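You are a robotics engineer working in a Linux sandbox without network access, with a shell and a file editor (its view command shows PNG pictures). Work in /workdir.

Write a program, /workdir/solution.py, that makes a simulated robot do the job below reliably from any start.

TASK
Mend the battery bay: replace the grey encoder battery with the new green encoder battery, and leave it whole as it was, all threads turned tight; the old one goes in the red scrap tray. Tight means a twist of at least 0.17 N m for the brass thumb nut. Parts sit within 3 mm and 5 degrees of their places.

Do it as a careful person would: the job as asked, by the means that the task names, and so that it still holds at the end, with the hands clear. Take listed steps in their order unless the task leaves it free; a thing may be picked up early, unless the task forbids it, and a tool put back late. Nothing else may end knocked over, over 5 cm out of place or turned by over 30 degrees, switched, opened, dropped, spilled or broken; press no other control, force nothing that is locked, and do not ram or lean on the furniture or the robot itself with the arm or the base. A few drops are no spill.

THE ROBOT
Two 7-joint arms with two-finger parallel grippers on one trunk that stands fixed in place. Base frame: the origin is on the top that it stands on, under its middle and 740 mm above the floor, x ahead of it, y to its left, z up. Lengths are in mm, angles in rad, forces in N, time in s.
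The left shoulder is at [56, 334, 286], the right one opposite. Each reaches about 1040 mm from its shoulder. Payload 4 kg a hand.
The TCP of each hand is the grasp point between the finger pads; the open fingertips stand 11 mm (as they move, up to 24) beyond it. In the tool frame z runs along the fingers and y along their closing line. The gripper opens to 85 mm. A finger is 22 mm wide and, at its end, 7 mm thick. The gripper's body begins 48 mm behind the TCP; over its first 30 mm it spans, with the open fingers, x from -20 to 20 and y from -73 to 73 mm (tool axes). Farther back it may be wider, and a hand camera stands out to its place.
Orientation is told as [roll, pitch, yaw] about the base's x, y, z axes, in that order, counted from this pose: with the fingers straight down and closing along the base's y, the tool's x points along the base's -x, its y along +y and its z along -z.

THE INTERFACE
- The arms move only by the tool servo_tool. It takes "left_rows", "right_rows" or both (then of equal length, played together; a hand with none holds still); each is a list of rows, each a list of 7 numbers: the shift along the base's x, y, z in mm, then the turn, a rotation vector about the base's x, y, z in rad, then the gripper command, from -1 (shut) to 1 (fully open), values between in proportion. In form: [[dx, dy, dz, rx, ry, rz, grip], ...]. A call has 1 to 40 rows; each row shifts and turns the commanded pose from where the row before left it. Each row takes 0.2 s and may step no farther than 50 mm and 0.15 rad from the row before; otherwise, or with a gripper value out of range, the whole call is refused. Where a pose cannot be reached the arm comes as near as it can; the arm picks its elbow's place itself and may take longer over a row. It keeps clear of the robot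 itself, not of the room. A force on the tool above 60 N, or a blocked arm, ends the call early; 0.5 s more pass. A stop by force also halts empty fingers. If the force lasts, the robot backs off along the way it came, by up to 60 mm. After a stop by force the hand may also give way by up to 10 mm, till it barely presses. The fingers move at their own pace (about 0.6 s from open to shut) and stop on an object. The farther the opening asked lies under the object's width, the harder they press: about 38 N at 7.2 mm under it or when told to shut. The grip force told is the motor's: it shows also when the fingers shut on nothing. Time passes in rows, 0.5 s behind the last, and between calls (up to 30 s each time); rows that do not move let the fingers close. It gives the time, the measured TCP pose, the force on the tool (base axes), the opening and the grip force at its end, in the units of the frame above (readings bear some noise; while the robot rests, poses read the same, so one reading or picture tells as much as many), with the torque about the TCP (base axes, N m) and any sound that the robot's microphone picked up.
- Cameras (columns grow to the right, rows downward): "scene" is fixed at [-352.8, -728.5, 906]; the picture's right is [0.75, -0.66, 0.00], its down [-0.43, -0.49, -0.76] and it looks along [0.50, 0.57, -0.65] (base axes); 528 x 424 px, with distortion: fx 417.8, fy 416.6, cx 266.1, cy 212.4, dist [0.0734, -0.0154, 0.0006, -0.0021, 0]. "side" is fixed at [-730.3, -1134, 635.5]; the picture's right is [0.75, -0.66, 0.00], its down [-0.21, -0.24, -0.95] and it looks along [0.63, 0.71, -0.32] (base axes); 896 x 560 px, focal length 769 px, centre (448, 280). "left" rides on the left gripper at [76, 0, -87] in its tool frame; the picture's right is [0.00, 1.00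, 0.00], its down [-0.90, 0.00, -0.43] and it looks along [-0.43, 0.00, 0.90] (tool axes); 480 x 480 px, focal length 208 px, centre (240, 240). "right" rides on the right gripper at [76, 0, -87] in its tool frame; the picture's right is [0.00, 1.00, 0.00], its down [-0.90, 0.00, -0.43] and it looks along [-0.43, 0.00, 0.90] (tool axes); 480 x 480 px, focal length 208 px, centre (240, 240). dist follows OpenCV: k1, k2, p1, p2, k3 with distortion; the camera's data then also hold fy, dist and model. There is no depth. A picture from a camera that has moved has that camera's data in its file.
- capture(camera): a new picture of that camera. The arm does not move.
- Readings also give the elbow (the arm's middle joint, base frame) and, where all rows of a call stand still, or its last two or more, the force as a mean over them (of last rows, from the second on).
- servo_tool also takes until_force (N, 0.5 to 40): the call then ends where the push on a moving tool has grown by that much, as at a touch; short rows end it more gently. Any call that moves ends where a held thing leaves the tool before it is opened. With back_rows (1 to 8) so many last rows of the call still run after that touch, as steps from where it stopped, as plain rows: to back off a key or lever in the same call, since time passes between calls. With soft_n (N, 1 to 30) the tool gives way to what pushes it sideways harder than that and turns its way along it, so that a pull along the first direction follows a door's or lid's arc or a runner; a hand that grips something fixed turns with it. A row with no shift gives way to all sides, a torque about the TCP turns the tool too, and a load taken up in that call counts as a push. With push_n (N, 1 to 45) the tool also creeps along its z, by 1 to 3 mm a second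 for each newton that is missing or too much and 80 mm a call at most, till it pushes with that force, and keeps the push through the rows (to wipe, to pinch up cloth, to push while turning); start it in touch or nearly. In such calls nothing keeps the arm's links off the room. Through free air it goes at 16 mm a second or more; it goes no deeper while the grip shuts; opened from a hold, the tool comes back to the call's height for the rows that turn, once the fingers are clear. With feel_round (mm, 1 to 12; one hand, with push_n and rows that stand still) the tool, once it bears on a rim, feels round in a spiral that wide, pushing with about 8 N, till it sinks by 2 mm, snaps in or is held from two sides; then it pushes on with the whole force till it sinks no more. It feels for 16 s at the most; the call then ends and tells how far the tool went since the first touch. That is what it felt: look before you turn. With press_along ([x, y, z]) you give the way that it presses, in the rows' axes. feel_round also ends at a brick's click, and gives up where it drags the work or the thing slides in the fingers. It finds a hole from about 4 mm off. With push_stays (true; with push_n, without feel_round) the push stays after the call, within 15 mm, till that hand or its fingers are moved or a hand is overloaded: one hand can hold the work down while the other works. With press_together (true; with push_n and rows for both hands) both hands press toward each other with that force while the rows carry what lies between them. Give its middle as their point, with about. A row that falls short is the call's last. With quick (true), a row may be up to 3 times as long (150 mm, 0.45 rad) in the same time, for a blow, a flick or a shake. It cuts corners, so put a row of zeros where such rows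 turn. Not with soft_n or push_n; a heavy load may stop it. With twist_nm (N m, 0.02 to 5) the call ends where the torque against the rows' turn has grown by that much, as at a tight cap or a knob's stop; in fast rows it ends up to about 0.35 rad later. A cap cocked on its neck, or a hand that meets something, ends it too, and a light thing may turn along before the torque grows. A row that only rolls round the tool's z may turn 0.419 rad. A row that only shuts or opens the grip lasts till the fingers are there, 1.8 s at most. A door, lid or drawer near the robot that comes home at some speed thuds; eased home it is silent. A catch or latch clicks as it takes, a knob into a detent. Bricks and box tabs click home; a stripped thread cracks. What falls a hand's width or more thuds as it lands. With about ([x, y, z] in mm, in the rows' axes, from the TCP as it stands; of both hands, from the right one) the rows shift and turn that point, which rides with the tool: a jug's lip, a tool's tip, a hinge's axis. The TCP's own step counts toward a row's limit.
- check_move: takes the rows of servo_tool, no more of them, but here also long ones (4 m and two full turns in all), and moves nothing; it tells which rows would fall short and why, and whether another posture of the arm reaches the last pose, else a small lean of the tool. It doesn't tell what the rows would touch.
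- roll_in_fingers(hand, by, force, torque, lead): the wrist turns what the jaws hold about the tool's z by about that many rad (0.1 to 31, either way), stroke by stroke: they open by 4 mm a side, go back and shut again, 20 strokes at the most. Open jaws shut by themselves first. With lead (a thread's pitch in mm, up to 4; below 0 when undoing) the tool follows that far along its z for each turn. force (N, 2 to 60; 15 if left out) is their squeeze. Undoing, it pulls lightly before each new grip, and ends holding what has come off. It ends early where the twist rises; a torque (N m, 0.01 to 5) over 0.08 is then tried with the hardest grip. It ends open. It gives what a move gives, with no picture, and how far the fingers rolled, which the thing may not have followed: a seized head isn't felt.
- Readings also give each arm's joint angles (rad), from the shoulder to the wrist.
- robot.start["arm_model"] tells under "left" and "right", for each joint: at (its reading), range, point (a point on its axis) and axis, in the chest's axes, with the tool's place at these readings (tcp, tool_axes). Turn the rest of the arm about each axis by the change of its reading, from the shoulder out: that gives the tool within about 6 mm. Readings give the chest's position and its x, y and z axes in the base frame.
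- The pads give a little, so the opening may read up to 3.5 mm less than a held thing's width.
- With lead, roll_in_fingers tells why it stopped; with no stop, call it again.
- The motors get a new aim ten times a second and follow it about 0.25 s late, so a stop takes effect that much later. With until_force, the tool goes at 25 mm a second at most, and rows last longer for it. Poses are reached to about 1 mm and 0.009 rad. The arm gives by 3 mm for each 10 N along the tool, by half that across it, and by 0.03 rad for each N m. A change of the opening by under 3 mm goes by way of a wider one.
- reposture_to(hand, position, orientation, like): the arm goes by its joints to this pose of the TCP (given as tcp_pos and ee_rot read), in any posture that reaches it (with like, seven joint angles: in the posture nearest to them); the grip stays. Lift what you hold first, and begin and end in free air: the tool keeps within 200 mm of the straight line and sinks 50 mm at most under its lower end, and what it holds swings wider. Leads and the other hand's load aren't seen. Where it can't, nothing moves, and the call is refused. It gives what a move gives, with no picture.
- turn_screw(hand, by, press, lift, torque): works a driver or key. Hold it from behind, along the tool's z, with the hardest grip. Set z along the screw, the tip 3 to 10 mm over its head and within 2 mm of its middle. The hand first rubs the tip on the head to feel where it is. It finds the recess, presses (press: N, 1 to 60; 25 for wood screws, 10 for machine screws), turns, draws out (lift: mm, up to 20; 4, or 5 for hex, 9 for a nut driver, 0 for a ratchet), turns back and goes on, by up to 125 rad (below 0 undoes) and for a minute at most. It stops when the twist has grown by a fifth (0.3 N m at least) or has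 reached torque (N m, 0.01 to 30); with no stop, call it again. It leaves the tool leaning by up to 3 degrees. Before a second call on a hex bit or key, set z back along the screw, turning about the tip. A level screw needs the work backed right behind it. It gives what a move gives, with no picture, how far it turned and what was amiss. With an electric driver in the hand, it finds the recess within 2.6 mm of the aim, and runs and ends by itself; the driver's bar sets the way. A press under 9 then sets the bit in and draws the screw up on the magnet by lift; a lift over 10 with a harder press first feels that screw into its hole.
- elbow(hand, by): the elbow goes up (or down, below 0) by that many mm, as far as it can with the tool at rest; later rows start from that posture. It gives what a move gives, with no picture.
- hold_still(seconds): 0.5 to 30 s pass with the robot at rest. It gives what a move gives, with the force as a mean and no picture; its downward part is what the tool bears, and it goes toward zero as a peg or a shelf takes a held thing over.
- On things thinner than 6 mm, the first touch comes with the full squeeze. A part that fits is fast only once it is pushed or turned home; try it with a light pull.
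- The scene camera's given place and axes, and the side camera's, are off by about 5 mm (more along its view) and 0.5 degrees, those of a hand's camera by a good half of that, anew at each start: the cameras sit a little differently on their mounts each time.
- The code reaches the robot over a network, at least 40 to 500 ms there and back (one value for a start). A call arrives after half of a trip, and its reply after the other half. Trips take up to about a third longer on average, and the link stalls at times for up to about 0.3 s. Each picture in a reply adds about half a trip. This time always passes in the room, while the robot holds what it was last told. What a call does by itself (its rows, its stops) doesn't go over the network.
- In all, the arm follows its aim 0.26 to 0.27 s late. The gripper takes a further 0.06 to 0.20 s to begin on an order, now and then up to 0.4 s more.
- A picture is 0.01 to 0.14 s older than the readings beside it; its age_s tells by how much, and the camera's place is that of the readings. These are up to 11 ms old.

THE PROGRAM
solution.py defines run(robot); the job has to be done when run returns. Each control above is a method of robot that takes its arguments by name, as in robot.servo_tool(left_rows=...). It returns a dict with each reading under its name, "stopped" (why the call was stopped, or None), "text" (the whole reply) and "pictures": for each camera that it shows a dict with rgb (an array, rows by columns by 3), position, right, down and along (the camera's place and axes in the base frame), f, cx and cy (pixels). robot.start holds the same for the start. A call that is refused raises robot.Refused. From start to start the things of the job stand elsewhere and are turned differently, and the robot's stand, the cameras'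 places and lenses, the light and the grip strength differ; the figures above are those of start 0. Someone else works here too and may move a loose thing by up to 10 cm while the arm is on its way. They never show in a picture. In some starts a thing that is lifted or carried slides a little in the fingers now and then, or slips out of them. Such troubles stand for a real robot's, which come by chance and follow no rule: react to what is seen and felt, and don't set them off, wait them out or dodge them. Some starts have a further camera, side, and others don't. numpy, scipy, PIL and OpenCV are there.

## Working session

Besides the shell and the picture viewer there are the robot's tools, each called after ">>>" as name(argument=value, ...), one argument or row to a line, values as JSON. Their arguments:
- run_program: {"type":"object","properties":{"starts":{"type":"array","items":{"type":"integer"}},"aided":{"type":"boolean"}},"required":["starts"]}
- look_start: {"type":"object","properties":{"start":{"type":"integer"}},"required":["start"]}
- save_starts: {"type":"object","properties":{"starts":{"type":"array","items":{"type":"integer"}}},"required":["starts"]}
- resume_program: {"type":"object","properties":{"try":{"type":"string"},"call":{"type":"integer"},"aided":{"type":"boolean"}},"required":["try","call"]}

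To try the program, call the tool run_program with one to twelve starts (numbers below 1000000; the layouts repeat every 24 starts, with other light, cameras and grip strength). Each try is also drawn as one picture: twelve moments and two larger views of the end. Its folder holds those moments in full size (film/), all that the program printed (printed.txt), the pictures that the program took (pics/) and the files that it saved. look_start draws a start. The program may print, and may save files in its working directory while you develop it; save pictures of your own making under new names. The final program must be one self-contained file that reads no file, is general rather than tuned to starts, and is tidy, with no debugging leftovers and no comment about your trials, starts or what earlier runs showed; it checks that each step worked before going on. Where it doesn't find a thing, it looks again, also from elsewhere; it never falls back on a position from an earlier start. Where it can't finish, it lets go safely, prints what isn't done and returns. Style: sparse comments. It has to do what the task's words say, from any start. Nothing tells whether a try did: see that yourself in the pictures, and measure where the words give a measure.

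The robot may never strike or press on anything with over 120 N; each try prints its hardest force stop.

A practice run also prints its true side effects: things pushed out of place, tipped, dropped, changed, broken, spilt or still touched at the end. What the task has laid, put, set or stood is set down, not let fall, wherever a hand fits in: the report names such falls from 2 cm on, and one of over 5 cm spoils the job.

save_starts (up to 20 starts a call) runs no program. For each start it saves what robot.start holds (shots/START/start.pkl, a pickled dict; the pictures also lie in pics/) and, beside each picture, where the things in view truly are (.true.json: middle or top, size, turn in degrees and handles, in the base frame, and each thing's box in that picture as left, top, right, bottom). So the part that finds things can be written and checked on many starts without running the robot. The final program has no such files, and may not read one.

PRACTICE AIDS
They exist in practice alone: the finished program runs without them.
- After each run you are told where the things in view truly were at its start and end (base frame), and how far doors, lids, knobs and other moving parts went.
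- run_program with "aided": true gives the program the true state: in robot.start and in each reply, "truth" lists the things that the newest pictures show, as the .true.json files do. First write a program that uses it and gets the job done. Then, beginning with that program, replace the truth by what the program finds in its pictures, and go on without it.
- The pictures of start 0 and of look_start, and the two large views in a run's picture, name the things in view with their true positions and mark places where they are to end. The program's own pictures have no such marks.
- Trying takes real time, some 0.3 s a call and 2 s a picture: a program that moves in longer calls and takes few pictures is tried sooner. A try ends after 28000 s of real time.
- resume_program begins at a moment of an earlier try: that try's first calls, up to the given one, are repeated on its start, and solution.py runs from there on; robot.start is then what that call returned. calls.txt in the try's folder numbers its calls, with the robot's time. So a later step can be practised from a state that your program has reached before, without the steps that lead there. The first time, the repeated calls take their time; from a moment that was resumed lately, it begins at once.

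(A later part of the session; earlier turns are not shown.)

```bash
cd /workdir; sed -n 520,1130p solution.py
```

```text
        return cv2.morphologyEx(found.astype(np.uint8), cv2.MORPH_OPEN, np.ones((3, 3), np.uint8))

    def blobs(self, colour, least_area=25):
        mask = cv2.morphologyEx(self.mask(colour), cv2.MORPH_CLOSE, np.ones((5, 5), np.uint8))
        contours = cv2.findContours(mask, cv2.RETR_EXTERNAL, cv2.CHAIN_APPROX_NONE)[0]
        return [c[:, 0] / 2 - 0.25 for c in contours if cv2.contourArea(c) > 4 * least_area]

    def slopes(self, blur):
        level = cv2.GaussianBlur(np.log(self.grey + 0.15), (0, 0), blur)
        return [cv2.Sobel(level, cv2.CV_32F, *order) * blur / 8 for order in ((1, 0), (0, 1))]

    def edge_pixels(self, edges, poses):
        """Pixels and normals of a model's edges, for one pose or a stack of them."""
        pixels = self.project(apply(poses, edges[:, :3]))
        along = self.project(apply(poses, edges[:, :3] + edges[:, 3:])) - pixels
        return pixels, along[..., ::-1] * [1, -1] / (norm(along, axis=-1, keepdims=True) + 1e-9)


def blob_middle(blob):
    return (blob.min(0) + blob.max(0)) / 2


def outline_error(view, thing, pose, reach):
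    return extent(view.project(apply(pose, thing.outline))) - OUTLINE_INSET_PX - reach


def fit_outline(view, thing, blob, pose_of, spread):
    """Fit a thing's outline to a blob; gives the pose and the share of the outline that agrees."""
    reach = extent(blob)
    fit = least_squares(lambda x: np.r_[outline_error(view, thing, pose_of(*x), reach), x / spread],
                        np.zeros(len(spread)), loss="soft_l1")
    fit = least_squares(lambda x: np.r_[outline_error(view, thing, pose_of(*x), reach), x / spread],
                        fit.x, loss="cauchy", f_scale=0.6)
    return pose_of(*fit.x), np.exp(-(fit.fun[:len(reach)] / 1.8) ** 2).mean()


def edge_scores(view, edges, poses):
    pixels, normals = view.edge_pixels(edges, poses)
    gx, gy = (sample(g, pixels) for g in view.slopes(1.7))
    across = abs(gx * normals[..., 0] + gy * normals[..., 1])
    along = abs(gx * normals[..., 1] - gy * normals[..., 0])
    return ((across - along) / (np.hypot(gx, gy) + 0.04)).mean(-1)


def fit_edges(view, edges, pose_of, spread):
    """Pull a model's edges onto the picture's; gives the pose and the share of them that agrees."""
    x = np.zeros(len(spread))
    gx, gy = view.slopes(0.8)
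    for span in (4.0, 2.5, 2.5):
        pixels, normals = view.edge_pixels(edges, pose_of(*x))
        steps = np.arange(-span, span + 0.1, 0.25)
        probes = pixels[:, None] + steps[:, None] * normals[:, None]
        strength = abs(sample(gx, probes) * normals[:, :1] + sample(gy, probes) * normals[:, 1:])
        strength = cv2.GaussianBlur(strength, (7, 1), 1.5)
        offset = steps[strength.argmax(1)]
        clear = (strength.max(1) > 0.015) & (abs(offset) < span)
        found = pixels + offset[:, None] * normals

        def error(x):
            miss = ((view.edge_pixels(edges, pose_of(*x))[0] - found) * normals).sum(1)
            return np.r_[miss[clear], x / spread]

        fit = least_squares(error, x, loss="cauchy", f_scale=0.5)
        x = fit.x
    return pose_of(*x), (abs(fit.fun[:-len(x)]) < 1.0).sum() / len(edges)


def sight_coloured(view, thing, allowed, floor):
    """Every fair match of a coloured thing that stands upright on a floor."""
    for blob in view.blobs(thing.hue) if thing.hue else []:
        place = view.level_point(blob_middle(blob), floor + thing.half[2])
        if not allowed(place):
            continue
        guess = min((frame(place, yaw) for yaw in ([0] if isinstance(thing, Nut) else range(0, 180, 15))),
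                    key=lambda pose: outline_error(view, thing, pose, extent(blob)).std())
        spread = [50, 50, 0.01 if isinstance(thing, Nut) else 90]
        pose, agreement = fit_outline(view, thing, blob, lambda *x: slid(guess, *x), spread)
        if agreement > FAIR:
            yield Match(agreement, agreement, pose)


def cover_guesses(view, cover, allowed):
    """Stacks of poses for the cover: where it is expected, and round dark spots that may be its handle or a hole."""
    if cover.located:
        yield cover.pose @ level_poses((0, 0, 0), 3, 1.5, range(-6, 7, 3))
    for blob in view.blobs("black", 6):
        places = [view.level_point(blob_middle(blob), z) for z in range(12, 110, 7)]
        size = view.size_of(blob, places[0])
        if 20 < size < 70 and allowed(places[0]):
            yield level_poses(places[0], 3, 1.5, range(0, 180, 3))
        if cover.fallen and size < 70 and allowed(places[0]):
            turns, count = (cover.about_handle, None) if size > 20 else (cover.about_hole, 4)
            yield np.vstack([frame(place) @ turns for place in places[:count]])


def cover_fits(view, cover, edges, pose, floor, free):
    """The cover fitted as it would rest on the floor and, if it is free to, also as propped on something."""
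    spread = [20, 20, 20, 5, 5, 5]
    if free:
        pose, agreement = fit_edges(view, edges, lambda *x: slid(pose, *x), spread)
        if pose[2, 3] < cover.resting(pose, floor)[2, 3] + 12:
            pose, agreement = fit_edges(view, edges, lambda *x: cover.resting(slid(pose, *x), floor), spread)
        yield Match(agreement - 0.1, agreement, pose)
        rest = cover.resting(cover.settled(pose), floor)
        middle, seen = apply(rest, edges[:, :3].mean(0)), view.project(apply(pose, edges[:, :3].mean(0)))
        pose = shifted(rest, view.level_point(seen, middle[2]) - middle)
    pose, agreement = fit_edges(view, edges, lambda *x: slid(pose, *x), spread[:3])
    yield Match(agreement, agreement, pose)


def sight_cover(view, cover, allowed, floor):
    """Every fair match of the cover, by the edges of the face that it turns upward."""
    def facing(poses):
        eyes = apply(inv(poses), [view.eye])[..., 0, :]
        return eyes[..., 2] * np.sign(poses[..., 2, 2]) > 0.45 * norm(eyes, axis=-1)

    for guesses in cover_guesses(view, cover, allowed):
        overturned, free = guesses[0, 2, 2] < 0, not np.allclose(guesses[:, 2], cover.resting(UPRIGHT, floor)[2])
        edges = cover.edges - [0, 0, 5 * overturned, 0, 0, 0]
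        guess = guesses[(edge_scores(view, edges, guesses) * facing(guesses)).argmax()]
        for match in cover_fits(view, cover, edges, guess, floor, free):
            shades = sample(view.grey, view.project(apply(match.pose, [(x, 0, -9) for x in (0, -40, 40)])))
            handle_shows = shades[0] < shades.max() / 2
            if match.agreement > FAIR + 0.15 * free and facing(match.pose) and handle_shows != overturned:
                yield match


def levels(rgb):
    return np.log(np.asarray(rgb, np.float32) + 0.15)


def relief(rgb):
    """The slopes of a picture's three colours, with faint and strong edges counting nearly alike."""
    smooth = cv2.GaussianBlur(levels(rgb), (0, 0), 1.0)
    slopes = cv2.merge([cv2.Sobel(smooth, cv2.CV_32F, *order) for order in ((1, 0), (0, 1))])
    return slopes / (norm(slopes, axis=2, keepdims=True) + 1.3)


def likeness(rgb, colour):
    own = levels(colour)
    miss = levels(rgb) - own
    return np.exp(-(miss.mean(2) / 0.5) ** 4 - (miss.std(2) / (0.06 + 0.5 * own.std())) ** 2)


class Patch:
    """A square of a view, laid out level above a floor, in which a thing is sought by drawing it."""

    def __init__(self, view, thing, floor, span, cell):
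        self.eye, self.thing, self.floor, self.cell = view.eye, thing, floor, cell
        self.middle = floor.place + [0, 0, thing.half[2]]
        slant = min(norm((self.middle - self.eye)[:2]) / (self.eye[2] - self.middle[2]), 1.5)
        self.margin = int((norm(thing.corners(), axis=1).max() + 15 * slant) / cell) + 5
        size = self.margin + int(span / cell)
        y, x = np.mgrid[-size:size + 1, -size:size + 1] * cell
        points = np.dstack([x, y, 0 * x]) + self.middle
        self.places = points[self.margin:-self.margin, self.margin:-self.margin].reshape(-1, 3)
        rgb = view.matt if thing.hue == "brass" else view.rgb
        rgb = cv2.remap(rgb, view.project(points).astype(np.float32), None, cv2.INTER_LINEAR, borderValue=floor.colour)
        rgb /= np.float32(np.clip(np.percentile(rgb.mean(2), 65) / np.mean(floor.colour), 0.4, 1))
        bare = 0.4 * likeness(rgb, floor.colour) + 0.3
        self.features = np.dstack([relief(rgb)] + [likeness(rgb, 0.85 * np.array(colour)) - bare
                                                   for _, colour in thing.parts])

    def draw(self, pose):
        """The thing's colours at a pose, and where each of its parts shows."""
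        size, parts = 2 * self.margin + 1, self.thing.parts
        paint = np.tile(np.float32(self.floor.colour), (3 * size, 3 * size, 1))
        shows = np.zeros((3 * size, 3 * size, len(parts)), np.float32)
        level, up = apply(inv(pose), self.eye)[2], uppermost(pose)
        for i in np.argsort([min(level - points[:, 2].min(), points[:, 2].max() - level) for points, _ in parts]):
            rays, heights, colour = apply(pose, parts[i][0]) - self.eye, parts[i][0] @ up, parts[i][1]
            flat = self.eye + rays * (self.middle[2] - self.eye[2]) / rays[:, 2:] - self.middle
            pixels = np.int32(16 * (3 * (flat[:, :2] / self.cell + self.margin) + 1))
            cv2.fillConvexPoly(shows, cv2.convexHull(pixels), np.eye(4)[i].tolist(), shift=4)
            cv2.fillConvexPoly(paint, cv2.convexHull(pixels), [0.6 * c for c in colour], shift=4)
            cv2.fillConvexPoly(paint, cv2.convexHull(pixels[heights > heights.max() - 1.5]), colour, shift=4)
        return [cv2.resize(image, (size, size), interpolation=cv2.INTER_AREA) for image in (paint, shows)]

    def compare(self, pose, allowed=True):
        """The best match among the shifts of a pose that the patch has room for."""
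        paint, shows = self.draw(pose)
        edges, areas = relief(paint), 0.075 * self.cell * shows
        full = (edges ** 2).sum() + 0.7 * areas.sum() + 1
        found = cv2.matchTemplate(self.features, np.dstack([edges, areas]), cv2.TM_CCORR).ravel() * allowed
        i = found.argmax()
        return Match(found[i] / np.sqrt(full), found[i] / full / 0.75, shifted(pose, self.places[i] - self.middle))

    def rough_match(self, attitude, period, allowed):
        pose = self.thing.resting(shifted(attitude, self.middle), self.floor.place[2])
        return best_match(self.compare(slid(pose, 0, 0, yaw), allowed) for yaw in range(0, period, 12))


def refined(views, thing, pose, floor, steps=(1.5, 1.5, 4)):
    """The pose nearby that suits all the views best, with its agreement in the first of them."""
    patches = [Patch(view, thing, floor, 0, 1.0) for view in views]
    fit = minimize(lambda x: -sum(patch.compare(slid(pose, *x)).score for patch in patches), np.zeros(len(steps)),
                   method="Nelder-Mead",
                   options={"initial_simplex": np.eye(len(steps) + 1, len(steps)) * steps, "xatol": 0.2, "fatol": 1})
    return patches[0].compare(slid(pose, *fit.x))._replace(score=-fit.fun)


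def propped(views, thing, match, floor):
    """The match, or a clearly better one with the thing raised or tilted by whatever is under it."""
    def under(pose):
        return floor._replace(place=pose[:3, 3] - [0, 0, thing.half[2]])

    ray = views[0].eye - match.pose[:3, 3]
    pose = max((shifted(match.pose, rise * ray / ray[2]) for rise in range(0, 40, 3)),
               key=lambda pose: sum(Patch(view, thing, under(pose), 0, 1.0).compare(pose).score for view in views))
    free = best_match(refined(views, thing, pose, under(pose), (2, 2, 5, 3, tilt, tilt)) for tilt in (20, -20))
    differs = distance(free.pose, match.pose) > 4.5 or angle(free.pose, match.pose) > 11
    return free if differs and free.score > 1.1 * match.score else match


def label_sense(view, pose):
    """Positive where the label's lighter upper line lies toward the battery's y axis."""
    x, y = np.meshgrid(np.arange(-15, 15.1, 0.5), np.arange(-7.25, 7.3, 0.5))
    patch = sample(view.grey, view.project(apply(pose, np.dstack([x, y, np.full_like(x, Battery.half[2])]))))
    paper = np.median(patch[:, abs(x[0]) > 12], axis=1)[:, None]
    ink = np.clip(0.96 - patch / np.maximum(paper, 1e-3), 0, 1) * (abs(x) < 11)
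    return -(ink * np.sign(y)).sum() / (ink.sum() + 5)


def sight_bay(views):
    """The bay's frame from its two nuts: x along the studs, y away from the robot."""
    nut = Nut("nut", 1)
    for view in views:
        places = []
        for blob in view.blobs("brass"):
            place = view.level_point(blob_middle(blob), nut.seat[2, 3])
            if on_bench(place) and abs(outline_error(view, nut, frame(place), extent(blob))).mean() < 2:
                places.append(place * [1, 1, 0])
        blue = view.mask("blue").astype(np.float32)
        for a, b in itertools.permutations(places, 2):
            if a[1] > b[1] and abs(norm(a - b) - STUD_SPACING) < 9:
                bay = frame((a + b) / 2, np.degrees(np.arctan2(b[1] - a[1], b[0] - a[0])))
                if sample(blue, 2 * view.project(apply(bay, rectangle_edges(160, 100, 5)[:, :3]))).mean() > 0.2:
                    return bay
    return None


def calibrate(views, bay, nuts):
    """Solve the camera's mount and the bay's frame together from several views of the seated nuts."""
    sightings = []
    for view in views:
        reaches = [extent(blob) for blob in view.blobs("brass")]
        for nut in nuts if reaches else []:
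            errors = [outline_error(view, nut, bay @ nut.seat, reach) for reach in reaches]
            best = np.argmin([abs(error).mean() for error in errors])
            if abs(errors[best]).mean() < 22 and abs(errors[best].mean()) < 2.5:
                sightings.append((view, nut, reaches[best]))
    if len(sightings) < 6:
        raise Setback("the thumb nuts were not seen well enough")

    def error(x):
        for view in views:
            view.remount(x[:6])
        pose = slid(bay, *x[6:9])
        misses = [outline_error(view, nut, pose @ nut.seat, reach) + x[9] for view, nut, reach in sightings]
        return np.r_[np.concatenate(misses), x[:3] / 10, x[3:6] * 2]

    fit = least_squares(error, np.zeros(10), loss="soft_l1")
    fit = least_squares(error, fit.x, loss="cauchy", f_scale=0.4)
    if np.median(abs(error(fit.x))) > 0.7:
        raise Setback("the views of the thumb nuts do not agree")
    return fit.x[:6], slid(bay, *fit.x[6:9])


def sight_leaflet(views):
    """Find the leaning plane on which the views show the same print."""
    prints = []
    for view in views:
        detail = cv2.GaussianBlur(view.grey, (0, 0), 1.2) - cv2.GaussianBlur(view.grey, (0, 0), 5)
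        detail[int(view.centre[1]) + 15:] = 0
        prints.append(np.tanh(detail / 0.06))
    ys = np.arange(-360, 361, 4.0)
    grid = np.dstack(np.meshgrid([0.0], ys, np.arange(10, 230, 5.0))).reshape(len(ys), 3, -1).swapaxes(1, 2)

    def match(x, yaw):
        points = apply(Leaflet(x, 0, yaw).foot, grid)
        seen = [sample(image, view.project(points)) for image, view in zip(prints, views)]
< truncated lines 282-351 >
... = hands[:, :3, 3] - HAND_LENGTH * hands[:, :3, 2] - self.shoulder
        bearing = np.arctan2(wrist[:, 1], wrist[:, 0])
        cosine = ((wrist ** 2).sum(1) - UPPER_ARM ** 2 - FOREARM ** 2) / (2 * UPPER_ARM * FOREARM)
        bend = np.arccos(np.clip(cosine, -1, 1))
        stoop = (np.arctan2(norm(wrist[:, :2], axis=1), wrist[:, 2])
                 - np.arctan2(FOREARM * np.sin(bend), UPPER_ARM + FOREARM * np.cos(bend)))
        rest = Rotation.from_euler("ZY", np.c_[bearing, stoop + bend]).inv().as_matrix() @ hands[:, :3, :3]
        forward, sideways = rest[:, 0, 2], rest[:, 1, 2]
        swivel = np.arctan2(sideways, forward) * (forward > 0.2)
        rest = Rotation.from_euler("Z", -swivel[:, None]).as_matrix() @ rest
        flex, roll = np.arctan2(rest[:, 0, 2], rest[:, 2, 2]), np.arctan2(-rest[:, 1, 0], -rest[:, 1, 1])
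        joints = np.c_[-self.side * bearing, stoop, 0 * bend, bend, self.side * swivel, flex, self.side * roll]
        # A hand that leans sideways on a straight wrist throws the elbow out.
        steady = (forward > 0.2) | (abs(sideways) < 0.15)
        elbow = UPPER_ARM * np.c_[np.sin(stoop) * np.cos(bearing), np.sin(stoop) * np.sin(bearing), np.cos(stoop)]
        forearm = self.shoulder + np.linspace(elbow, wrist, 12)
        leeway = np.minimum(ELBOW_LIMIT_X - forearm[0, :, 0], rod_gap(forearm, *BEHIND_MAST).min(0))
        in_reach = (abs(bend - 1.4) < 1.05) & (abs(flex) < 1.95) & (abs(roll) < 2.92) & steady & (leeway > 0)
        return joints, np.where(in_reach, leeway, -np.inf)

    def strain(self, hand):
        """A cost for postures near a joint's limit or with the wrist straight."""
        bend, _, flex, roll = self.posture(hand[None])[0][0, 3:]
        return 30 * max(bend - 2.2, 0) + 2 * max(abs(roll) - 1.8, 0) + 12 * max(0.35 - flex, 0)

    def neutral(self, place):
        """The heading at which the last joint is in the middle of its range."""
        return np.degrees(np.arctan2(self.shoulder[1] - place[1], self.shoulder[0] - place[0]))

    def turning(self, place, start, end):
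        """Upright poses at a place that lead from one pose's heading to another's, the way that the wrist allows."""
        offsets = []
        for hand in (start, end):
            neutral = self.neutral(backed(hand, HAND_LENGTH)[:3, 3])
            offsets.append(np.clip(wrap(heading(hand) - neutral) + wrap(neutral - self.neutral(place)), -145, 145))
        return np.array([upright(place, self.neutral(place) + offset)
                         for offset in np.linspace(*offsets, 2 + int(np.ptp(offsets) / 15))])

    def servo(self, rows, **options):
        grip = float(np.clip(self.opening / 42.5 - 1, -1, 1))
        for first in range(0, len(rows), 40):
            batch = [[*map(float, row), grip] for row in rows[first:first + 40]]
            self.read(self.robot.servo_tool(**{self.name + "_rows": batch}, **options))
            if self.stopped:
                return

    def grip(self, opening):
        if opening != self.opening:
            self.opening = opening
            self.servo([STILL])

    def move(self, goal, tolerance=3.0, step=30.0, **options):
        """Go straight to a pose through free air."""
        for _ in range(3):
            if distance(self.pose, goal) < tolerance and angle(self.pose, goal) < 0.6 * tolerance:
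                return
            self.servo(steps_between(self.pose, goal, step), **options)
            if self.stopped and "left the tool" not in self.stopped:
                raise Setback(f"the {self.name} hand met something")
            if not self.stopped and distance(self.pose, goal) > 15:
                break
        if distance(self.pose, goal) > tolerance + 3 or angle(self.pose, goal) > 4:
            raise OutOfReach(f"the {self.name} hand fell short of its goal")

    def rise(self, step=20.0):
        """Draw back to the travelling height, or go straight up where the arm cannot draw back."""
        for goal in (hovering(self.pose), at_height(self.pose, TRAVEL_Z)):
            with suppress(OutOfReach):
                return self.move(goal, step=step)

    def touch(self, goal, force=3.5, step=1.5):
        """Go slowly toward a pose; tells whether something was met."""
        self.servo(steps_between(self.pose, goal, step), until_force=force)
        return bool(self.stopped)

    def swing(self, goal, share=1.0):
        """Go to a pose by the joints, bringing the elbow that share of the way back above the arm's line."""
        orientation = Rotation.from_matrix((goal @ DOWN)[:3, :3]).as_euler("xyz")
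        like = self.joints + share * (self.posture(goal[None])[0][0] - self.joints)
        self.read(self.robot.reposture_to(hand=self.name, position=goal[:3, 3].tolist(),
                                          orientation=orientation.tolist(), like=like.tolist()))
        if self.stopped or distance(self.pose, goal) > 10:
            raise Setback(f"the {self.name} arm was held up")

    def tuck(self):
        """Bring a strayed elbow back as far as there is a way for it, else edge toward where there last was one."""
        for share in (1.0, 0.5, 0.25):
            with suppress(self.robot.Refused):
                if abs(self.joints[2]) > 0.25:
                    self.swing(self.pose, share)
        if abs(self.joints[2]) < 0.5:
            self.haven = self.pose
        elif self.elbow[0] > ELBOW_LIMIT_X:
            if self.elbow[0] < ELBOW_LIMIT_X + 40:
                self.servo(steps_between(self.pose, self.haven, 5)[:5])
            raise Setback(f"the {self.name} elbow is too near the wall")

    def glide(self, goal, tolerance=3.0):
        """Go straight to a pose, leaning in stages so that the elbow cannot stray far."""
        for stage in np.array_split(between(self.pose, goal)[1:], 1 + int(abs(lean(goal) - lean(self.pose)) / 10)):
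            self.tuck()
            self.move(stage[-1], tolerance)
        self.tuck()

    def look(self):
        return View(self.robot.capture(camera=self.name)["pictures"][self.name], self.mount)


# ---------------------------------------------------------------- planning

CHANGE_OF_ARM = 10
ARM_COLUMN = [((0, 0, 0), (0, 0, 30), 46), ((0, 0, 30), (0, 0, 436), 55), ((0, 0, 236), (0, 0, 336), 62),
              ((-45, 0, 0), (-45, 0, 85), 38)]
CAMERA_POST = [((0, 0, 0), (0, 0, 48), 50), ((0, 0, 0), (0, 0, 90), 42)]
CAMERA_MAST = ((-8, 0, 105), (-145, 0, 720), 22)
CAMERA_BRACKET = (frame((-13, 0, 96.5)), np.array([90.0, 29.0, 11.5]))
BAY_PLATE, BAY_HOUSING = (88.0, 58.0, 5.0), (73.0, 42.0, 50.0)
BAY_PARTS = [((0, 0, 0), BAY_HOUSING)] + [((s * STUD_SPACING / 2, 0, z), half) for s in (-1, 1)
                                          for z, half in ((63.5, (7, 7, 13.5)), (86, (3, 3, 8.5)))]
# Balls about the hand that the robot's controller keeps clear of its own body.
BERTH = np.array([(0, -50, -42, 27), (0, 50, -42, 27), (46, 0, -108, 51)]
                 + [(0, 0, z, 60) for z in range(-93, -320, -44)])


def alike(hand, other):
    return distance(hand, other) < 20 and angle(hand, other) < 25 and norm(hand[:3, 2] - other[:3, 2]) < 0.17


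def crowding(gap, wanted):
    return 12 * np.maximum(0, 1 - gap / wanted) ** 2 + 3 * np.maximum(0, -gap)


class Cell:
    """What is known of the surroundings, and where a hand fits among them."""

    def __init__(self, arms, things):
        self.arms, self.things = arms, things
        self.bay = None
        self.leaflet = None
        self.tried = []
        self.claims = {}
        self.body = [CAMERA_MAST] + [(*(arm.shoulder * [1, 1, 0] + ends), radius)
                                     for arm in arms for *ends, radius in ARM_COLUMN]

    def hubs(self):
        """Places above the bench with room for the hand to turn."""
        return [np.array([x, y, TRAVEL_Z]) for x, y in (self.bay[:2, 3], (BENCH_MIDDLE, -140), (BENCH_MIDDLE, 140))]

    def gap(self, points, ignored):
        """How far points are from everything but the bench top and one thing."""
        boxes = [CAMERA_BRACKET] + [(self.bay @ frame(place), half) for place, half in BAY_PARTS]
        boxes += [(thing.pose @ pose, half) for thing in self.things if thing is not ignored and thing.pose is not None
                  for pose, half in thing.boxes()]
        gaps = [box_gap(points, *box) for box in boxes] + [rod_gap(points, *rod) for rod in CAMERA_POST + self.body]
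        gaps.append(self.bay[0, 3] + BAY_TO_WALL - points[..., 0])
        gaps.append(box_gap(points, self.leaflet.pose, self.leaflet.half) - 2)
        return np.min(gaps, 0)

    def floor(self, place, ignored):
        """What a thing at that place would lie on."""
        tops = [(self.bay, BAY_PLATE, BLUE), (self.bay, BAY_HOUSING, BLUE)]
        for thing in self.things:
            if thing is not ignored and thing.pose is not None and thing.deck:
                tops.append((raised(thing.pose, thing.deck[0]), *thing.deck[1:]))
        z, colour = max([(0.0, BENCH)] + [(pose[2, 3] + half[2], colour) for pose, half, colour in tops
                                          if box_gap(np.r_[place[:2], pose[2, 3]], pose, half) <= 0])
        return Floor(np.r_[place[:2], z], colour)

    def in_sight(self, view, places, thing):
        """Which of the places could hold the thing and are open to a view."""
        pixels = view.project(places) - view.centre
        past_fingers = pixels[:, 1] < 15 + np.maximum(abs(pixels[:, 0]) - 130, 0) / 2
        seen = past_fingers & (abs(pixels) < view.centre - 12).all(1)
        seen &= on_bench(places) & (norm(places - view.eye, axis=1) < 420)
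        rays = places[seen] + np.linspace(0, 0.9, 10)[:, None, None] ** 2 * (view.eye - places[seen])
        seen[seen] = self.gap(rays, thing).min(0) > 2
        return seen

    def scan(self, view, thing, floors, span, cell):
        """Likely poses of a thing within a span of one of the floors' places."""
        rough, attitudes = [], thing.attitudes if thing.fallen else thing.attitudes[:1]
        tinted = thing.hue and cv2.dilate(view.mask(thing.hue), np.ones((61, 61), np.uint8))
        for floor in floors:
            patch = Patch(view, thing, floor, span, cell)
            allowed = self.in_sight(view, patch.places, thing)
            if thing.hue:
                allowed &= sample(tinted, 2 * view.project(patch.places)) > 0
            if allowed.any():
                rough += [patch.rough_match(*attitude, allowed) for attitude in attitudes]
        return [match.pose for match in sorted(rough, key=lambda match: -match.score) if match.agreement > FAIR][:8]

    def weigh(self, views, thing, poses):
        """The best match near one of the poses that shows in the first view; the others have their say too."""
        best = NO_MATCH, [], None
        for pose in poses:
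            floor = self.floor(pose[:3, 3], thing)
            earlier = [view for view in views[1:] if self.in_sight(view, pose[None, :3, 3], thing)[0]]
            chosen = views[:1] + sorted(earlier, key=lambda view: -norm(view.eye - views[0].eye))[:2]
            match = refined(chosen, thing, thing.resting(pose, floor.place[2]), floor)
            if match.agreement > FAIR and self.in_sight(views[0], match.pose[None, :3, 3], thing)[0]:
                best = max(best, (match, chosen, floor), key=lambda found: found[0].score)
        match, chosen, floor = best
        may_tilt = thing.fallen and isinstance(thing, Battery) and len(chosen) > 1
        return propped(chosen, thing, match, floor) if may_tilt else match

    def search(self, view, thing):
        """Scan a view for a thing closely about its place, and first all over if that is not known."""
        near = thing.pose
        if near is None:
            floors = [Floor(np.array([x, y, 0.0]), BENCH) for x in range(-10, 360, 120) for y in range(-360, 361, 120)]
            decks = [other.pose for other in self.things if other.deck and other.pose is not None]
            floors += [self.floor(pose[:3, 3], thing) for pose in (self.bay, *decks)]
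            near = self.weigh([view], thing, self.scan(view, thing, floors, 64, 2.0)).pose
        if near is None:
            return NO_MATCH
        thing.views.insert(0, view)
        poses = self.scan(view, thing, [self.floor(near[:3, 3], thing)], 24, thing.grain)
        return self.weigh(thing.views, thing, poses + [near] * bool(abs(near[2, :3]).max() > 0.999))

    def rooms(self, arm, hands, opening, thing=None, grasp=None):
        """The room about the arm, the hand and what it holds, at each of a stack of poses."""
        balls = hand_balls(opening)
        if grasp:
            balls = np.vstack([balls, np.insert(apply(inv(grasp.hand), thing.corners()), 3, 0, axis=1)])
        gaps = self.gap(apply(hands, balls[:, :3]), thing) - balls[:, 3]
        berths = np.hstack([rod_gap(apply(hands, BERTH[:, :3]), *rod) - BERTH[:, 3] for rod in self.body])
        return np.min([gaps.min(1), 3 * berths.min(1), arm.posture(hands)[1] / 3], 0)

    def route(self, arm, start, goal):
        """A way between two hovering poses: a turn on the spot and the stops that follow it."""
        hubs, routes = self.hubs(), []
        for first, *others in [*zip([start[:3, 3], goal[:3, 3], *hubs]), *itertools.permutations(hubs, 2)]:
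            turn = arm.turning(first, start, goal)
            stops = [arm.turning(place, goal, goal)[0] for place in others] + [goal]
            way = np.vstack([between(start, turn[0]), turn, *map(between, [turn[-1], *stops], stops)])
            room = self.rooms(arm, way, arm.width, arm.load, arm.load and arm.grasp).min()
            if room > 6:
                return turn, stops
            routes.append((room, turn, stops))
        return max(routes[2:], key=lambda route: route[0])[1:]

    def penalty(self, hand):
        return sum(cost for other, cost in self.tried if alike(hand, other))

    def access_cost(self, arm, hand, thing, grasp, cramped=False):
        """The cost of opening the fingers at a pose and carrying the thing between there and a hub.

        If cramped, the way down, which is felt, may use up the allowances made about the obstacles.
        """
        hover, least, needed = hovering(hand), np.inf, 1 - 4 * cramped + 4 * abs(grasp.press)
        for way, opening, held in ((between(hand, hover), grasp.opening, None),
                                   (between(backed(hand, 35), hover), grasp.width, grasp)):
            least = min(least, self.rooms(arm, way, opening, thing, held).min())
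            if least < needed - 5 * cramped:
                return np.inf
        room = -np.inf
        for hub in sorted(self.hubs(), key=lambda hub: norm(hub - hover[:3, 3])):
            if room < max(min(least, 7) - 1, needed):
                way = between(hover, arm.turning(hub, hover, hover)[0])
                room = max(room, self.rooms(arm, way, grasp.width, thing, grasp).min())
        if room < needed or self.penalty(hand) >= 2 * OutOfReach.penalty:
```

```bash
cd /workdir; sed -n 1130,1450p solution.py
```

```text
        if room < needed or self.penalty(hand) >= 2 * OutOfReach.penalty:
            return np.inf
        return crowding(min(least, room), 18) + arm.strain(hand) + self.penalty(hand)

    def retake_cost(self, arm, thing, pose):
        """The cost of taking a thing up again where it was laid; the more the grasp helps to right it, the less."""
        if lean(pose @ DOWN) < 60:
            grasp = thing.plain_grasp(arm.side)
            return self.access_cost(arm, frame(pose[:3, 3], heading(pose)) @ grasp.hand, thing, grasp)
        grasps = sorted(thing.grasps(pose), key=lambda grasp: lean(grasp.hand))
        hands = np.array([grasp.at(pose) for grasp in grasps])
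        for i in np.flatnonzero(self.rooms(arm, hands, 0, thing) > 1):
            cost = self.access_cost(arm, hands[i], thing, grasps[i])
            if cost < np.inf:
                return cost + (lean(grasps[i].hand) - lean(grasps[0].hand)) / 1.5
        return np.inf

    def choose_target(self, arm, thing, grasp, hand, targets):
        """The cheapest of the targets for a thing so held, as (cost, pose)."""
        poses = targets.poses @ thing.spin(grasp)
        hands = poses @ grasp.hand
        costs = targets.costs + lean(hands) / 6 + abs(wrap(heading(hands) - heading(hand))) / 60
        usable = (lean(hands) < targets.lean + 5) & (arm.posture(hands)[1] > 0)
        usable &= (abs(hands[:, 2, 1]) < 0.2) | grasp.edgewise
        order = np.flatnonzero(usable)[np.argsort(costs[usable])]
        batches = (order[first:first + 100] for first in range(0, len(order), 100))
        roomy = (i for batch in batches for i in batch[self.rooms(arm, hands[batch], grasp.opening, thing) > 1])
        best = np.inf, None
        for i in itertools.islice(roomy, 600):
            if costs[i] > best[0] - 0.5:
                break
            cost = costs[i] + self.access_cost(arm, hands[i], thing, grasp)
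            if cost < best[0] and targets.taken_again:
                cost += self.retake_cost(arm, thing, poses[i])
            if cost < best[0]:
                best = cost, poses[i]
        return best

    def choose_press(self, arm, cover, side):
        """The pose from which the shut fingers can rock the overturned cover toward a side, or None."""
        hands = np.array([upright(apply(cover.pose, (x, 23 * side, -12)) + [0, 0, fingertip(0) + 2],
                                  heading(cover.pose) + yaw) for x in (0, 12, -12) for yaw in range(0, 360, 90)])
        rooms = [min(self.rooms(arm, between(hand, hovering(hand)), 0, cover).min(), 12) - self.penalty(hand) / 4
                 for hand in hands]
        landing = apply(cover.pose, [(x, 26 * side, 0) for x in range(-65, 66, 10)])
        return hands[np.argmax(rooms)] if min(max(rooms), self.gap(landing, cover).min()) > 0 else None

    def choose_grasp(self, thing, targets, active):
        """The arm and grasp that take the thing to one of the targets most easily, or None."""
        picks, plans = [], []
        for arm, grasp in itertools.product(self.arms, thing.grasps(thing.pose, cramped=targets.cramped)):
            access = self.access_cost(arm, grasp.at(thing.pose), thing, grasp, targets.cramped)
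            picks.append((grasp.cost + access + CHANGE_OF_ARM * (arm is not active), arm, grasp))
        for cost, arm, grasp in sorted(picks, key=lambda pick: pick[0]):
            if cost == np.inf or len(plans) == 4:
                break
            if grasp.press and self.choose_press(arm, thing, grasp.press) is None:
                continue
            onward = self.choose_target(arm, thing, grasp, grasp.at(thing.pose), targets)[0]
            if onward < np.inf:
                plans.append((cost + onward, arm, grasp))
        return min(plans, key=lambda plan: plan[0])[1:] if plans else None

    def spots(self, thing, attitudes, cramped=False):
        """Free places on the bench for a thing, near the bay and well apart from the rest."""
        yaws = heading(self.bay) + np.arange(0, 180, 10 if cramped and isinstance(thing, Cover) else 30)
        poses = level_poses(thing.resting(self.bay)[:3, 3], 320, 16, yaws)
        poses = poses[abs(poses[:, 0, 3] - BENCH_REACH / 2) < BENCH_REACH / 2 - (0 if cramped else 20)]
        points = apply(poses, thing.corners())
        gaps = np.minimum(self.gap(points, thing), box_gap(points, self.bay, BAY_PLATE) + 4).min(1)
        costs = crowding(gaps, 40) + norm(poses[:, :3, 3] - self.bay[:3, 3], axis=1) / 40
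        costs += ((poses[:, 0, 3] - BENCH_MIDDLE) / 50) ** 2 + 40 * self.in_the_way(thing, poses)
        free = (gaps > (5 if cramped else 12)) & on_bench(points).all(1)
        poses, costs = poses[free] @ inv(thing.resting(UPRIGHT)), costs[free]
        ways = [(frame(yaw=yaw) @ thing.resting(attitude), cost) for attitude, cost in attitudes for yaw in (0, 180)]
        return Targets(np.vstack([poses @ way for way, _ in ways]), np.hstack([costs + cost for _, cost in ways]), 45,
                       taken_again=True, cramped=cramped)

    def in_the_way(self, thing, poses):
        """At which of the poses a thing would lie in room that is kept free for another."""
        boxes = [box for other, box in self.claims.items() if other is not thing]
        return np.any([box_gap(apply(poses, thing.corners()), *box).min(-1) < 14 for box in boxes], 0)

    def claim_spot(self, thing, movable, active):
        """Keep free the spot where a thing would best be laid if the movable ones were gone."""
        cleared = copy(self)
        cleared.things = [other for other in self.things if other not in movable]
        spots, best = cleared.spots(thing, [(UPRIGHT, 0)]), np.inf
        for arm in self.arms:
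            cost, spot = cleared.choose_target(arm, thing, thing.plain_grasp(arm.side), arm.pose, spots)
            cost += CHANGE_OF_ARM * (arm is not active)
            if cost < best:
                best, self.claims[thing] = cost, (spot, abs(thing.corners()).max(0))


# ---------------------------------------------------------------- the job

STATIONS = [(150, 740, 400, 0), (180, 520, 410, -45), (215, 330, 420, -90), (165, 120, 340, 180)]
OVERVIEWS = [(150, -90, 280, 180), (110, 0, 280, 150), (120, -150, 300, 130)]
SETBACKS_PER_STEP = 28
THREAD_TURNS = 6.0
GENTLE_SQUEEZE = 2.4
NUT_OPEN, NUT_LIGHT, NUT_HARD, NUT_RIM = 34.0, 18.5, 13.0, 17.0


class Job:
    def __init__(self, robot):
        self.troubles = (Setback, robot.Refused)
        self.arms = [Arm(robot, "right"), Arm(robot, "left")]
        self.arm = self.arms[-1]
        self.aim = None
        self.stations = {}
        self.nuts = [Nut("right thumb nut", 1), Nut("left thumb nut", -1)]
        self.cover, self.tray = Cover("cover"), Tray("scrap tray")
        self.old, self.new = Battery("grey battery", GREY), Battery("green battery", GREEN, "green")
        self.cell = Cell(self.arms, [*self.nuts, self.cover, self.old, self.new, self.tray])
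        for thing in (*self.nuts, self.cover, self.old):
            thing.seated = True

    def steps(self):
        return ([(f"find the bay with the {arm.name} hand", self.survey, arm) for arm in self.arms]
                + [(f"find the {thing.name}", self.locate, thing) for thing in (self.new, self.tray)]
                + [(f"take off the {nut.name}", self.remove_nut, nut) for nut in self.nuts]
                + [("take off the cover", self.take_off, self.cover),
                   ("put the grey battery in the scrap tray", self.scrap, self.old),
                   ("fit the green battery", self.fit_battery, self.new),
                   ("refit the cover", self.fit_cover, self.cover)]
                + [(f"refit and tighten the {nut.name}", self.fit_nut, nut) for nut in self.nuts]
                + [("check the scrap tray", self.check_scrap, self.old)])

    def persist(self, step, subject):
        self.cell.tried.clear()
        for _ in range(SETBACKS_PER_STEP):
            self.aim = None
            try:
                return step(subject)
            except self.troubles as trouble:
                print(f"Setback: {trouble}")
                if self.aim is not None:
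                    self.cell.tried.append((self.aim, getattr(trouble, "penalty", Setback.penalty)))
                self.draw_back()
        raise Failure("too many setbacks")

    def draw_back(self):
        with suppress(*self.troubles):
            self.arm.rise(step=10)

    # ------------------------------------------------------------ getting about

    def walk(self, arm, last):
        """Swing an arm from station to station between its resting place and the bench."""
        stations = [arm.mirrored(*station) for station in STATIONS]
        if arm not in self.stations:
            x, y = arm.pose[:2, 3]
            arm.move(upright((min(x - 30, 260), y, 400), heading(arm.pose)), tolerance=8)
            self.stations[arm] = int(np.argmin([distance(arm.pose, station) for station in stations]))
            arm.swing(stations[self.stations[arm]])
        while self.stations[arm] != last:
            self.stations[arm] += 1 if last > self.stations[arm] else -1
            arm.swing(stations[self.stations[arm]])

    def rest(self, arm):
        if arm is self.arm and self.cell.leaflet:
            self.travel(arm.mirrored(*STATIONS[-1]))
        self.walk(arm, 0)

    def use(self, arm):
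        if arm is not self.arm:
            self.rest(self.arms[arm is self.arms[0]])
            self.arm = arm
        self.walk(arm, len(STATIONS) - 1)
        if arm.bay is not None:
            self.cell.bay = arm.bay
            for thing in self.cell.things:
                if thing.seated:
                    thing.pose = arm.bay @ thing.seat

    def travel(self, goal):
        """Go to a hovering pose, making the turn on the spot wherever there is room for it."""
        arm = self.arm
        arm.rise()
        if distance(arm.pose, goal) < 12 and angle(arm.pose, goal) < 12 and abs(arm.joints[2]) < 0.25:
            return arm.move(goal)
        turn, stops = self.cell.route(arm, arm.pose, goal)
        arm.glide(turn[0], tolerance=5)
        if len(turn) > 2:
            arm.swing(turn[-1])
        for stop in stops:
            arm.glide(stop)

    # ------------------------------------------------------------ looking

    def survey(self, arm):
        self.use(arm)
        views = [arm.look()]
        for overview in OVERVIEWS:
            arm.move(arm.mirrored(*overview))
            views.append(arm.look())
            bay = sight_bay(views[::-1])
            if bay is not None:
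                break
        else:
            raise Setback("the battery bay was not seen")
        x, y = bay[0, 3], bay[1, 3] * arm.side
        for go, *where in ((arm.move, x, y, 160, 180), (arm.swing, x, y - 30, 150, 90), (arm.move, x + 10, y, 150, 0)):
            go(arm.mirrored(*where))
            views.append(arm.look())
        arm.mount, arm.bay = calibrate(views[1:], bay, self.nuts)
        views[0].remount(arm.mount)
        self.cell.leaflet = sight_leaflet(views[:-2])
        self.use(arm)
        for view in views:
            self.notice(view)

    def sight(self, thing, view):
        """The best match of a thing in a view; one that has fallen may lie any way up, and on top of others."""
        twins = [other.pose for other in self.cell.things
                 if other is not thing and type(other) is type(thing) and other.pose is not None]

        def allowed(place):
            return (on_bench(place) and not self.cell.leaflet.hides(view.eye, place)
                    and all(rod_gap(twin[:3, 3], place, view.eye, 0) > 18 for twin in twins))

        floor = thing.seat[2, 3] - thing.resting(UPRIGHT)[2, 3] if thing.seated else 0.0
        match = best_match((sight_cover if thing is self.cover else sight_coloured)(view, thing, allowed, floor))
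        missed = match.pose is None and (thing.located or not thing.hue)
        if thing.parts and not thing.seated and (thing.fallen or missed):
            drawn = self.cell.search(view, thing)
            if drawn.agreement > FAIR and allowed(drawn.pose[:3, 3]) and (
                    match.pose is None or drawn.pose[2, 2] < 0.9 or distance(drawn.pose, match.pose) > 3.5):
                match = drawn
        pose = match.pose
        if pose is not None:
            pose = thing.like(pose, thing.last_pose)
        if thing is self.new and match.agreement > GOOD and pose[2, 2] > 0.9 and label_sense(view, pose) < -0.06:
            pose = slid(pose, 0, 0, 180)
        return match._replace(pose=pose)

    def notice(self, view):
        """Keep track of the things that lie about; tells whether one of them has been moved."""
        moved = False
        for thing in (self.new, self.tray):
            if not thing.seated and not thing.fallen and thing is not self.arm.load:
                match = self.sight(thing, view)
                if match.agreement > GOOD:
                    moved |= thing.pose is None or distance(match.pose, thing.pose) > 10
                    thing.pose = match.pose
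        return moved

    def confirm(self, thing):
        """Look again at a loose thing that the hand is above."""
        before = thing.pose
        thing.pose = self.sight(thing, self.arm.look()).pose
        if thing.pose is None or distance(before, thing.pose) > 7 or angle(before, thing.pose) > 12:
            raise Setback(f"the {thing.name} is not where it was")

    def look_round(self):
        """Views of the bench, first from where the hand is."""
        x = self.cell.bay[0, 3]
        for arm in sorted(self.arms, key=lambda arm: arm is not self.arm):
            self.use(arm)
            yield arm.look()
            lookouts = [arm.mirrored(*lookout) for lookout in (
                (x, -120, 170, 90), (x, 0, 170, 90), (x, 0, 200, 180), (x, -150, 200, 180), (x, -150, 200, 0),
                (x, 0, 200, 0), (30, -160, 170, 90), (x + 60, -250, 200, 90))]
            while lookouts:
                lookouts.sort(key=lambda lookout: distance(arm.pose, lookout) + angle(arm.pose, lookout))
                lookout = lookouts.pop(0)
                if self.cell.rooms(arm, lookout[None], 85)[0] > 10:
                    self.travel(lookout)
                    yield arm.look()

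    def locate(self, thing):
        """Look round for a thing whose place is not known."""
        if thing.pose is not None:
            return
        best = NO_MATCH
        for view in self.look_round():
            best = max(best, self.sight(thing, view), key=lambda match: match.agreement)
            if best.agreement > GOOD:
                break
        if best.agreement < GOOD and thing.parts and not thing.fallen:
            thing.lose()
            raise Setback(f"the {thing.name} was not seen standing on the bench")
        if best.pose is None:
            raise Failure(f"the {thing.name} is nowhere to be seen")
        thing.pose = best.pose

    # ------------------------------------------------------------ handling

    def descend(self, hand):
        """Bring the open fingers down round a thing."""
        self.arm.move(backed(hand, 24), tolerance=2.0, step=5, until_force=10)
        if not self.arm.touch(hand, force=6, step=3):
            self.arm.move(hand, tolerance=0.9)
        elif distance(self.arm.pose, hand) > 6:
            raise Setback("the fingers met something on their way down")

    def rock(self, cover, arm, side):
        """Stroke one long edge of the overturned cover outward and down with the shut fingers."""
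        self.aim = hand = self.cell.choose_press(arm, cover, side)
        self.use(arm)
        arm.grip(0)
        self.travel(hovering(hand))
        self.descend(hand)
        stroke, cover.pose = apply(frame(yaw=heading(cover.pose)), (0, 14 * side, -14)), None
        arm.touch(shifted(hand, stroke), force=20)
        arm.rise()

    def take(self, thing, arm, grasp):
        if grasp.press:
            self.rock(thing, arm, grasp.press)
            raise Setback(f"the {thing.name} had to be rocked before it can be taken")
        self.use(arm)
        self.aim = grasp.at(thing.pose)
        arm.grip(grasp.opening)
        self.travel(hovering(self.aim))
        if not thing.seated and not grasp.edgewise:
            self.confirm(thing)
            arm.move(backed(grasp.at(thing.pose), 46), step=5, until_force=10)
            self.confirm(thing)
```

```bash
cd /workdir; sed -n 1450,1723p solution.py
```

```text
            self.confirm(thing)
        thing.views.clear()
        # The camera cannot check an edgewise grasp, so the thing is sought anew if that one fails.
        hand, thing.located = grasp.at(thing.pose), not grasp.edgewise
        self.descend(hand)
        miss = (inv(hand) @ arm.pose)[:3, 3] * [1, 0, 1]
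        arm.grip(grasp.width - 10)
        if abs(arm.width - grasp.width) > 4 or arm.slack():
            arm.grip(grasp.opening)
            raise Setback(f"the fingers did not get the {thing.name}")
        self.lift(thing, grasp._replace(hand=grasp.hand @ frame(miss)))

    def lift(self, thing, grasp):
        arm, seated = self.arm, thing.seated
        arm.load, arm.grasp, thing.seated, thing.located = thing, grasp, False, True
        if seated and arm.touch(raised(arm.pose, thing.entry), force=25, step=3):
            raise Setback(f"the {thing.name} did not come free")
        arm.grip(arm.width - GENTLE_SQUEEZE)
        arm.rise()

    def pick(self, thing, targets):
        """Get hold of the thing in a way that suits one of the targets; tells whether there is such a way."""
        arm = self.arm
        if arm.load is thing:
            return self.cell.choose_target(arm, thing, arm.grasp, arm.pose, targets)[1] is not None
        self.locate(thing)
        plan = self.cell.choose_grasp(thing, targets, arm)
        if plan:
            self.take(thing, *plan)
        return plan is not None

    def release(self):
        arm = self.arm
        self.cell.claims.pop(arm.load, None)
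        arm.load.pose, arm.load = arm.pose @ inv(arm.grasp.hand), None
        arm.grip(arm.grasp.opening)

    def carry(self, targets):
        """Carry the load to above one of the targets, and give that one."""
        arm = self.arm
        target = self.cell.choose_target(arm, arm.load, arm.grasp, arm.pose, targets)[1]
        if target is None:
            raise Setback(f"there is no room to put the {arm.load.name} down")
        self.aim = target @ arm.grasp.hand
        self.travel(hovering(self.aim))
        return target

    def set_down(self, targets):
        arm, thing = self.arm, self.arm.load
        target = self.carry(targets)
        hand = target @ arm.grasp.hand
        if self.notice(arm.look()):
            raise Setback("something on the bench has been moved")
        arm.move(backed(hand, 36), step=20)
        if not arm.touch(backed(hand, -8), step=2) or distance(arm.pose, hand) > 14:
            raise Setback(f"the {thing.name} did not come down where it should")
        self.release()
        thing.pose = target
        arm.rise()
        thing.pose = self.sight(thing, arm.look()).pose

    def relay(self, thing):
        """Put a thing on a free spot, as nearly upright as a grasp allows; tells whether one does."""
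        self.locate(thing)
        layings = thing.layings if thing.fallen else thing.layings[:1]
        bulky = thing is self.cover and thing.pose[2, 2] < 0
        for cramped, attitudes in itertools.product((True,) if bulky else (False, True), layings):
            spots = self.cell.spots(thing, attitudes, cramped)
            if self.pick(thing, spots):
                self.set_down(spots)
                return True
        return False

    def lay_aside(self, thing):
        if self.relay(thing):
            return
        if self.arm.load or not self.make_room(thing):
            raise Failure(f"there is no room to handle the {thing.name}")
        raise Setback(f"something was in the way of the {thing.name}")

    def make_room(self, thing):
        """Move a neighbour away from a thing, or from the spot where it could be laid."""
        loose = [other for other in (*self.nuts, self.cover, self.new)
                 if other is not thing and not other.seated and other.pose is not None]
        if thing.seated:
            self.cell.claim_spot(thing, loose, self.arm)
        else:
            self.cell.claims[thing] = thing.pose, thing.half + 60
        return any(self.cell.in_the_way(other, other.pose) and self.relay(other) for other in loose)

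    def take_off(self, thing):
        self.lay_aside(thing)
        self.locate(thing)

    def fetch(self, thing, targets):
        """Pick a thing up for the targets, first laying it down in a better way if need be."""
        for _ in range(4):
            if self.pick(thing, targets):
                return
            self.lay_aside(thing)
            self.cell.tried.append((self.aim, Setback.penalty))
        raise Setback(f"the {thing.name} still lies awkwardly")

    def seats(self, thing, yaws=(0,)):
        return Targets(np.array([self.cell.bay @ thing.seat @ frame(yaw=yaw) for yaw in yaws]), np.zeros(len(yaws)), 0)

    def insert(self, targets, short=0.0):
        """Lower the load into its seat, feeling for it where it catches, until it is that short of home."""
        arm, thing = self.arm, self.arm.load
        hand = self.carry(targets) @ arm.grasp.hand
        arm.move(raised(hand, thing.entry), tolerance=0.8, step=10)
        arm.grip(arm.width - 6.5)
        arm.touch(raised(hand, short - 4), force=4)
        for attempt in range(5):
            if attempt:
                arm.servo([STILL] * 3, push_n=8, feel_round=4)
            if arm.pose[2, 3] < hand[2, 3] + short + 2 or (thing is self.new and "heard: snap" in arm.text):
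                return
        self.lay_aside(thing)
        raise Setback(f"the {thing.name} did not go in and needs a new grip")

    # ------------------------------------------------------------ the thumb nuts

    def stroke(self, nut, sense, squeeze, step=11.3, **options):
        """Take a new grip on a nut on its stud and give it half a turn; sense 1 undoes it."""
        arm = self.arm
        middle = upright(nut.pose[:3, 3] + [0, 0, nut.grip_depth + nut.rise], 90 * arm.side)
        arm.grip(NUT_OPEN)
        if distance(arm.pose, middle) > 12 or abs(arm.joints[2]) > 0.9:
            self.travel(hovering(middle))
            self.descend(middle)
        arm.servo(rolls(-90 * sense - wrap(heading(arm.pose) - heading(middle))))
        arm.move(slid(middle, 0, 0, -90 * sense), tolerance=1.2)
        arm.grip(squeeze)
        if abs(arm.width - 2 * nut.half[0]) > 3.5:
            if arm.width < squeeze + 1:
                nut.lose()
            arm.grip(NUT_OPEN)
            raise Setback(f"the fingers did not get the {nut.name}")
        arm.servo(rolls(180 * sense, step), **options)
        nut.rise = np.clip(nut.rise + sense * PITCH / 2, 0, THREAD_TURNS * PITCH)

    def remove_nut(self, nut):
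        arm = self.arm
        if self.old.seated:
            self.cell.claim_spot(self.cover, self.nuts, arm)
        for count in range(24 if nut.seated else 0):
            self.stroke(nut, 1, NUT_LIGHT if count else NUT_HARD, twist_nm=0.8)
            if count >= 2 * THREAD_TURNS and not arm.touch(raised(arm.pose, 5), force=6, step=1):
                self.lift(nut, nut.plain_grasp(arm.side))
                break
        if nut.seated:
            raise Failure(f"the {nut.name} does not come off")
        self.take_off(nut)

    def start_nut(self, nut):
        self.fetch(nut, self.seats(nut, range(0, 360, 30)))
        arm = self.arm
        self.insert(self.seats(nut, [90 * arm.side - 90 - heading(self.cell.bay)]), short=THREAD_TURNS * PITCH)
        arm.servo(rolls(90) + rolls(-180), push_n=4)
        arm.load, nut.seated, nut.pose, nut.rise = None, True, self.cell.bay @ nut.seat, THREAD_TURNS * PITCH

    def fit_nut(self, nut):
        if not nut.seated:
            self.start_nut(nut)
        arm = self.arm
        for count in range(20):
            self.stroke(nut, -1, NUT_LIGHT, 11.3 if nut.rise > PITCH else 7, twist_nm=0.12,
                        **({"push_n": 4} if count < 2 else {}))
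            if arm.stopped and nut.rise < 2 * PITCH and self.tighten():
                if abs(self.standing_proud(nut)) < 2.5:
                    return self.draw_back()
                break
        nut.fallen = True
        self.remove_nut(nut)
        raise Setback(f"the {nut.name} did not run down as it should")

    def standing_proud(self, nut):
        """Feel how far the rim of a nut is above where it belongs."""
        arm = self.arm
        top = upright(nut.pose[:3, 3] + [0, 0, nut.half[2] + fingertip(NUT_RIM)], heading(arm.pose))
        arm.move(raised(top, 10), tolerance=1, step=10)
        arm.grip(NUT_RIM)
        arm.touch(raised(top, -4), force=3, step=1)
        proud = arm.pose[2, 3] - top[2, 3]
        arm.move(raised(top, 10), step=10)
        return proud

    def tighten(self):
        """Turn the gripped nut on in small steps until it takes the twist asked for."""
        arm, twists = self.arm, [0.0] * 3
        arm.grip(NUT_HARD)
        while np.mean(twists[-3:]) < TIGHT_NM and wrap(heading(arm.pose) - 90 * arm.side) > -110:
            arm.servo(rolls(-2.0))
            twists.append(arm.torque[2])
        arm.grip(NUT_OPEN)
        return np.mean(twists[-3:]) >= TIGHT_NM

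    # ------------------------------------------------------------ the batteries and the cover

    def in_tray(self, battery):
        self.locate(self.tray)
        middle = self.cell.floor(self.tray.pose[:3, 3], battery).place
        poses = frame(middle, heading(self.tray.pose)) @ level_poses((0, 0, 0), 12, 12, range(0, 360, 30))
        poses = np.vstack([poses @ battery.resting(attitude)
                           for attitude in (UPRIGHT, ON_SIDE, inv(ON_SIDE), ON_END, inv(ON_END), UPSIDE_DOWN)])
        return Targets(poses, norm(poses[:, :3, 3] - middle, axis=1) / 2 - 5 * (poses[:, 2, 2] - 1), 45)

    def scrapped(self, battery):
        return battery.pose is not None and (abs(inv(self.tray.pose) @ battery.pose)[:3, 3] < [42, 37, 22]).all()

    def scrap(self, battery):
        self.fetch(battery, self.in_tray(battery))
        self.set_down(self.in_tray(battery))
        self.locate(battery)
        if not self.scrapped(battery):
            raise Setback(f"the {battery.name} is not in the scrap tray")

    def check_scrap(self, battery):
        for view in self.look_round() if self.scrapped(battery) else []:
            if self.cell.in_sight(view, battery.pose[None, :3, 3] + [0, 0, 12], battery)[0]:
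                self.notice(view)
                battery.pose = self.sight(battery, view).pose
                self.locate(battery)
                break
        if not self.scrapped(battery):
            self.scrap(battery)

    def leave_seated(self, thing):
        self.release()
        seat = self.cell.bay @ thing.seat
        thing.seated, thing.pose = True, seat
        self.arm.move(raised(hovering(self.arm.pose), 15), step=10)
        seen = self.sight(thing, self.arm.look()).pose
        if seen is None or distance(seen, seat) > 4 or angle(thing.like(seen, seat), seat) > 5:
            thing.lose()
            raise Setback(f"the {thing.name} is not in its place")

    def fit_battery(self, battery):
        self.fetch(battery, self.seats(battery))
        self.insert(self.seats(battery))
        self.arm.servo([STILL] * 6, push_n=18)
        self.leave_seated(battery)

    def fit_cover(self, cover):
        self.fetch(cover, self.seats(cover))
        self.insert(self.seats(cover))
        self.leave_seated(cover)

    def finish(self):
        """Put down whatever is still held and take the hands away."""
        arm = self.arm
        with suppress(Failure, *self.troubles):
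            if arm.load:
                self.lay_aside(arm.load)
        with suppress(*self.troubles):
            if arm.load:
                arm.touch(at_height(arm.pose, 20), step=4)
                self.release()
            self.rest(arm)


def run(robot):
    job = Job(robot)
    steps = job.steps()
    try:
        while steps:
            job.persist(*steps[0][1:])
            steps.pop(0)
        print("The battery bay is mended.")
    except Failure as failure:
        print(f"Stopped: {failure}. Not done: {'; '.join(step[0] for step in steps)}.")
    finally:
        job.finish()
```

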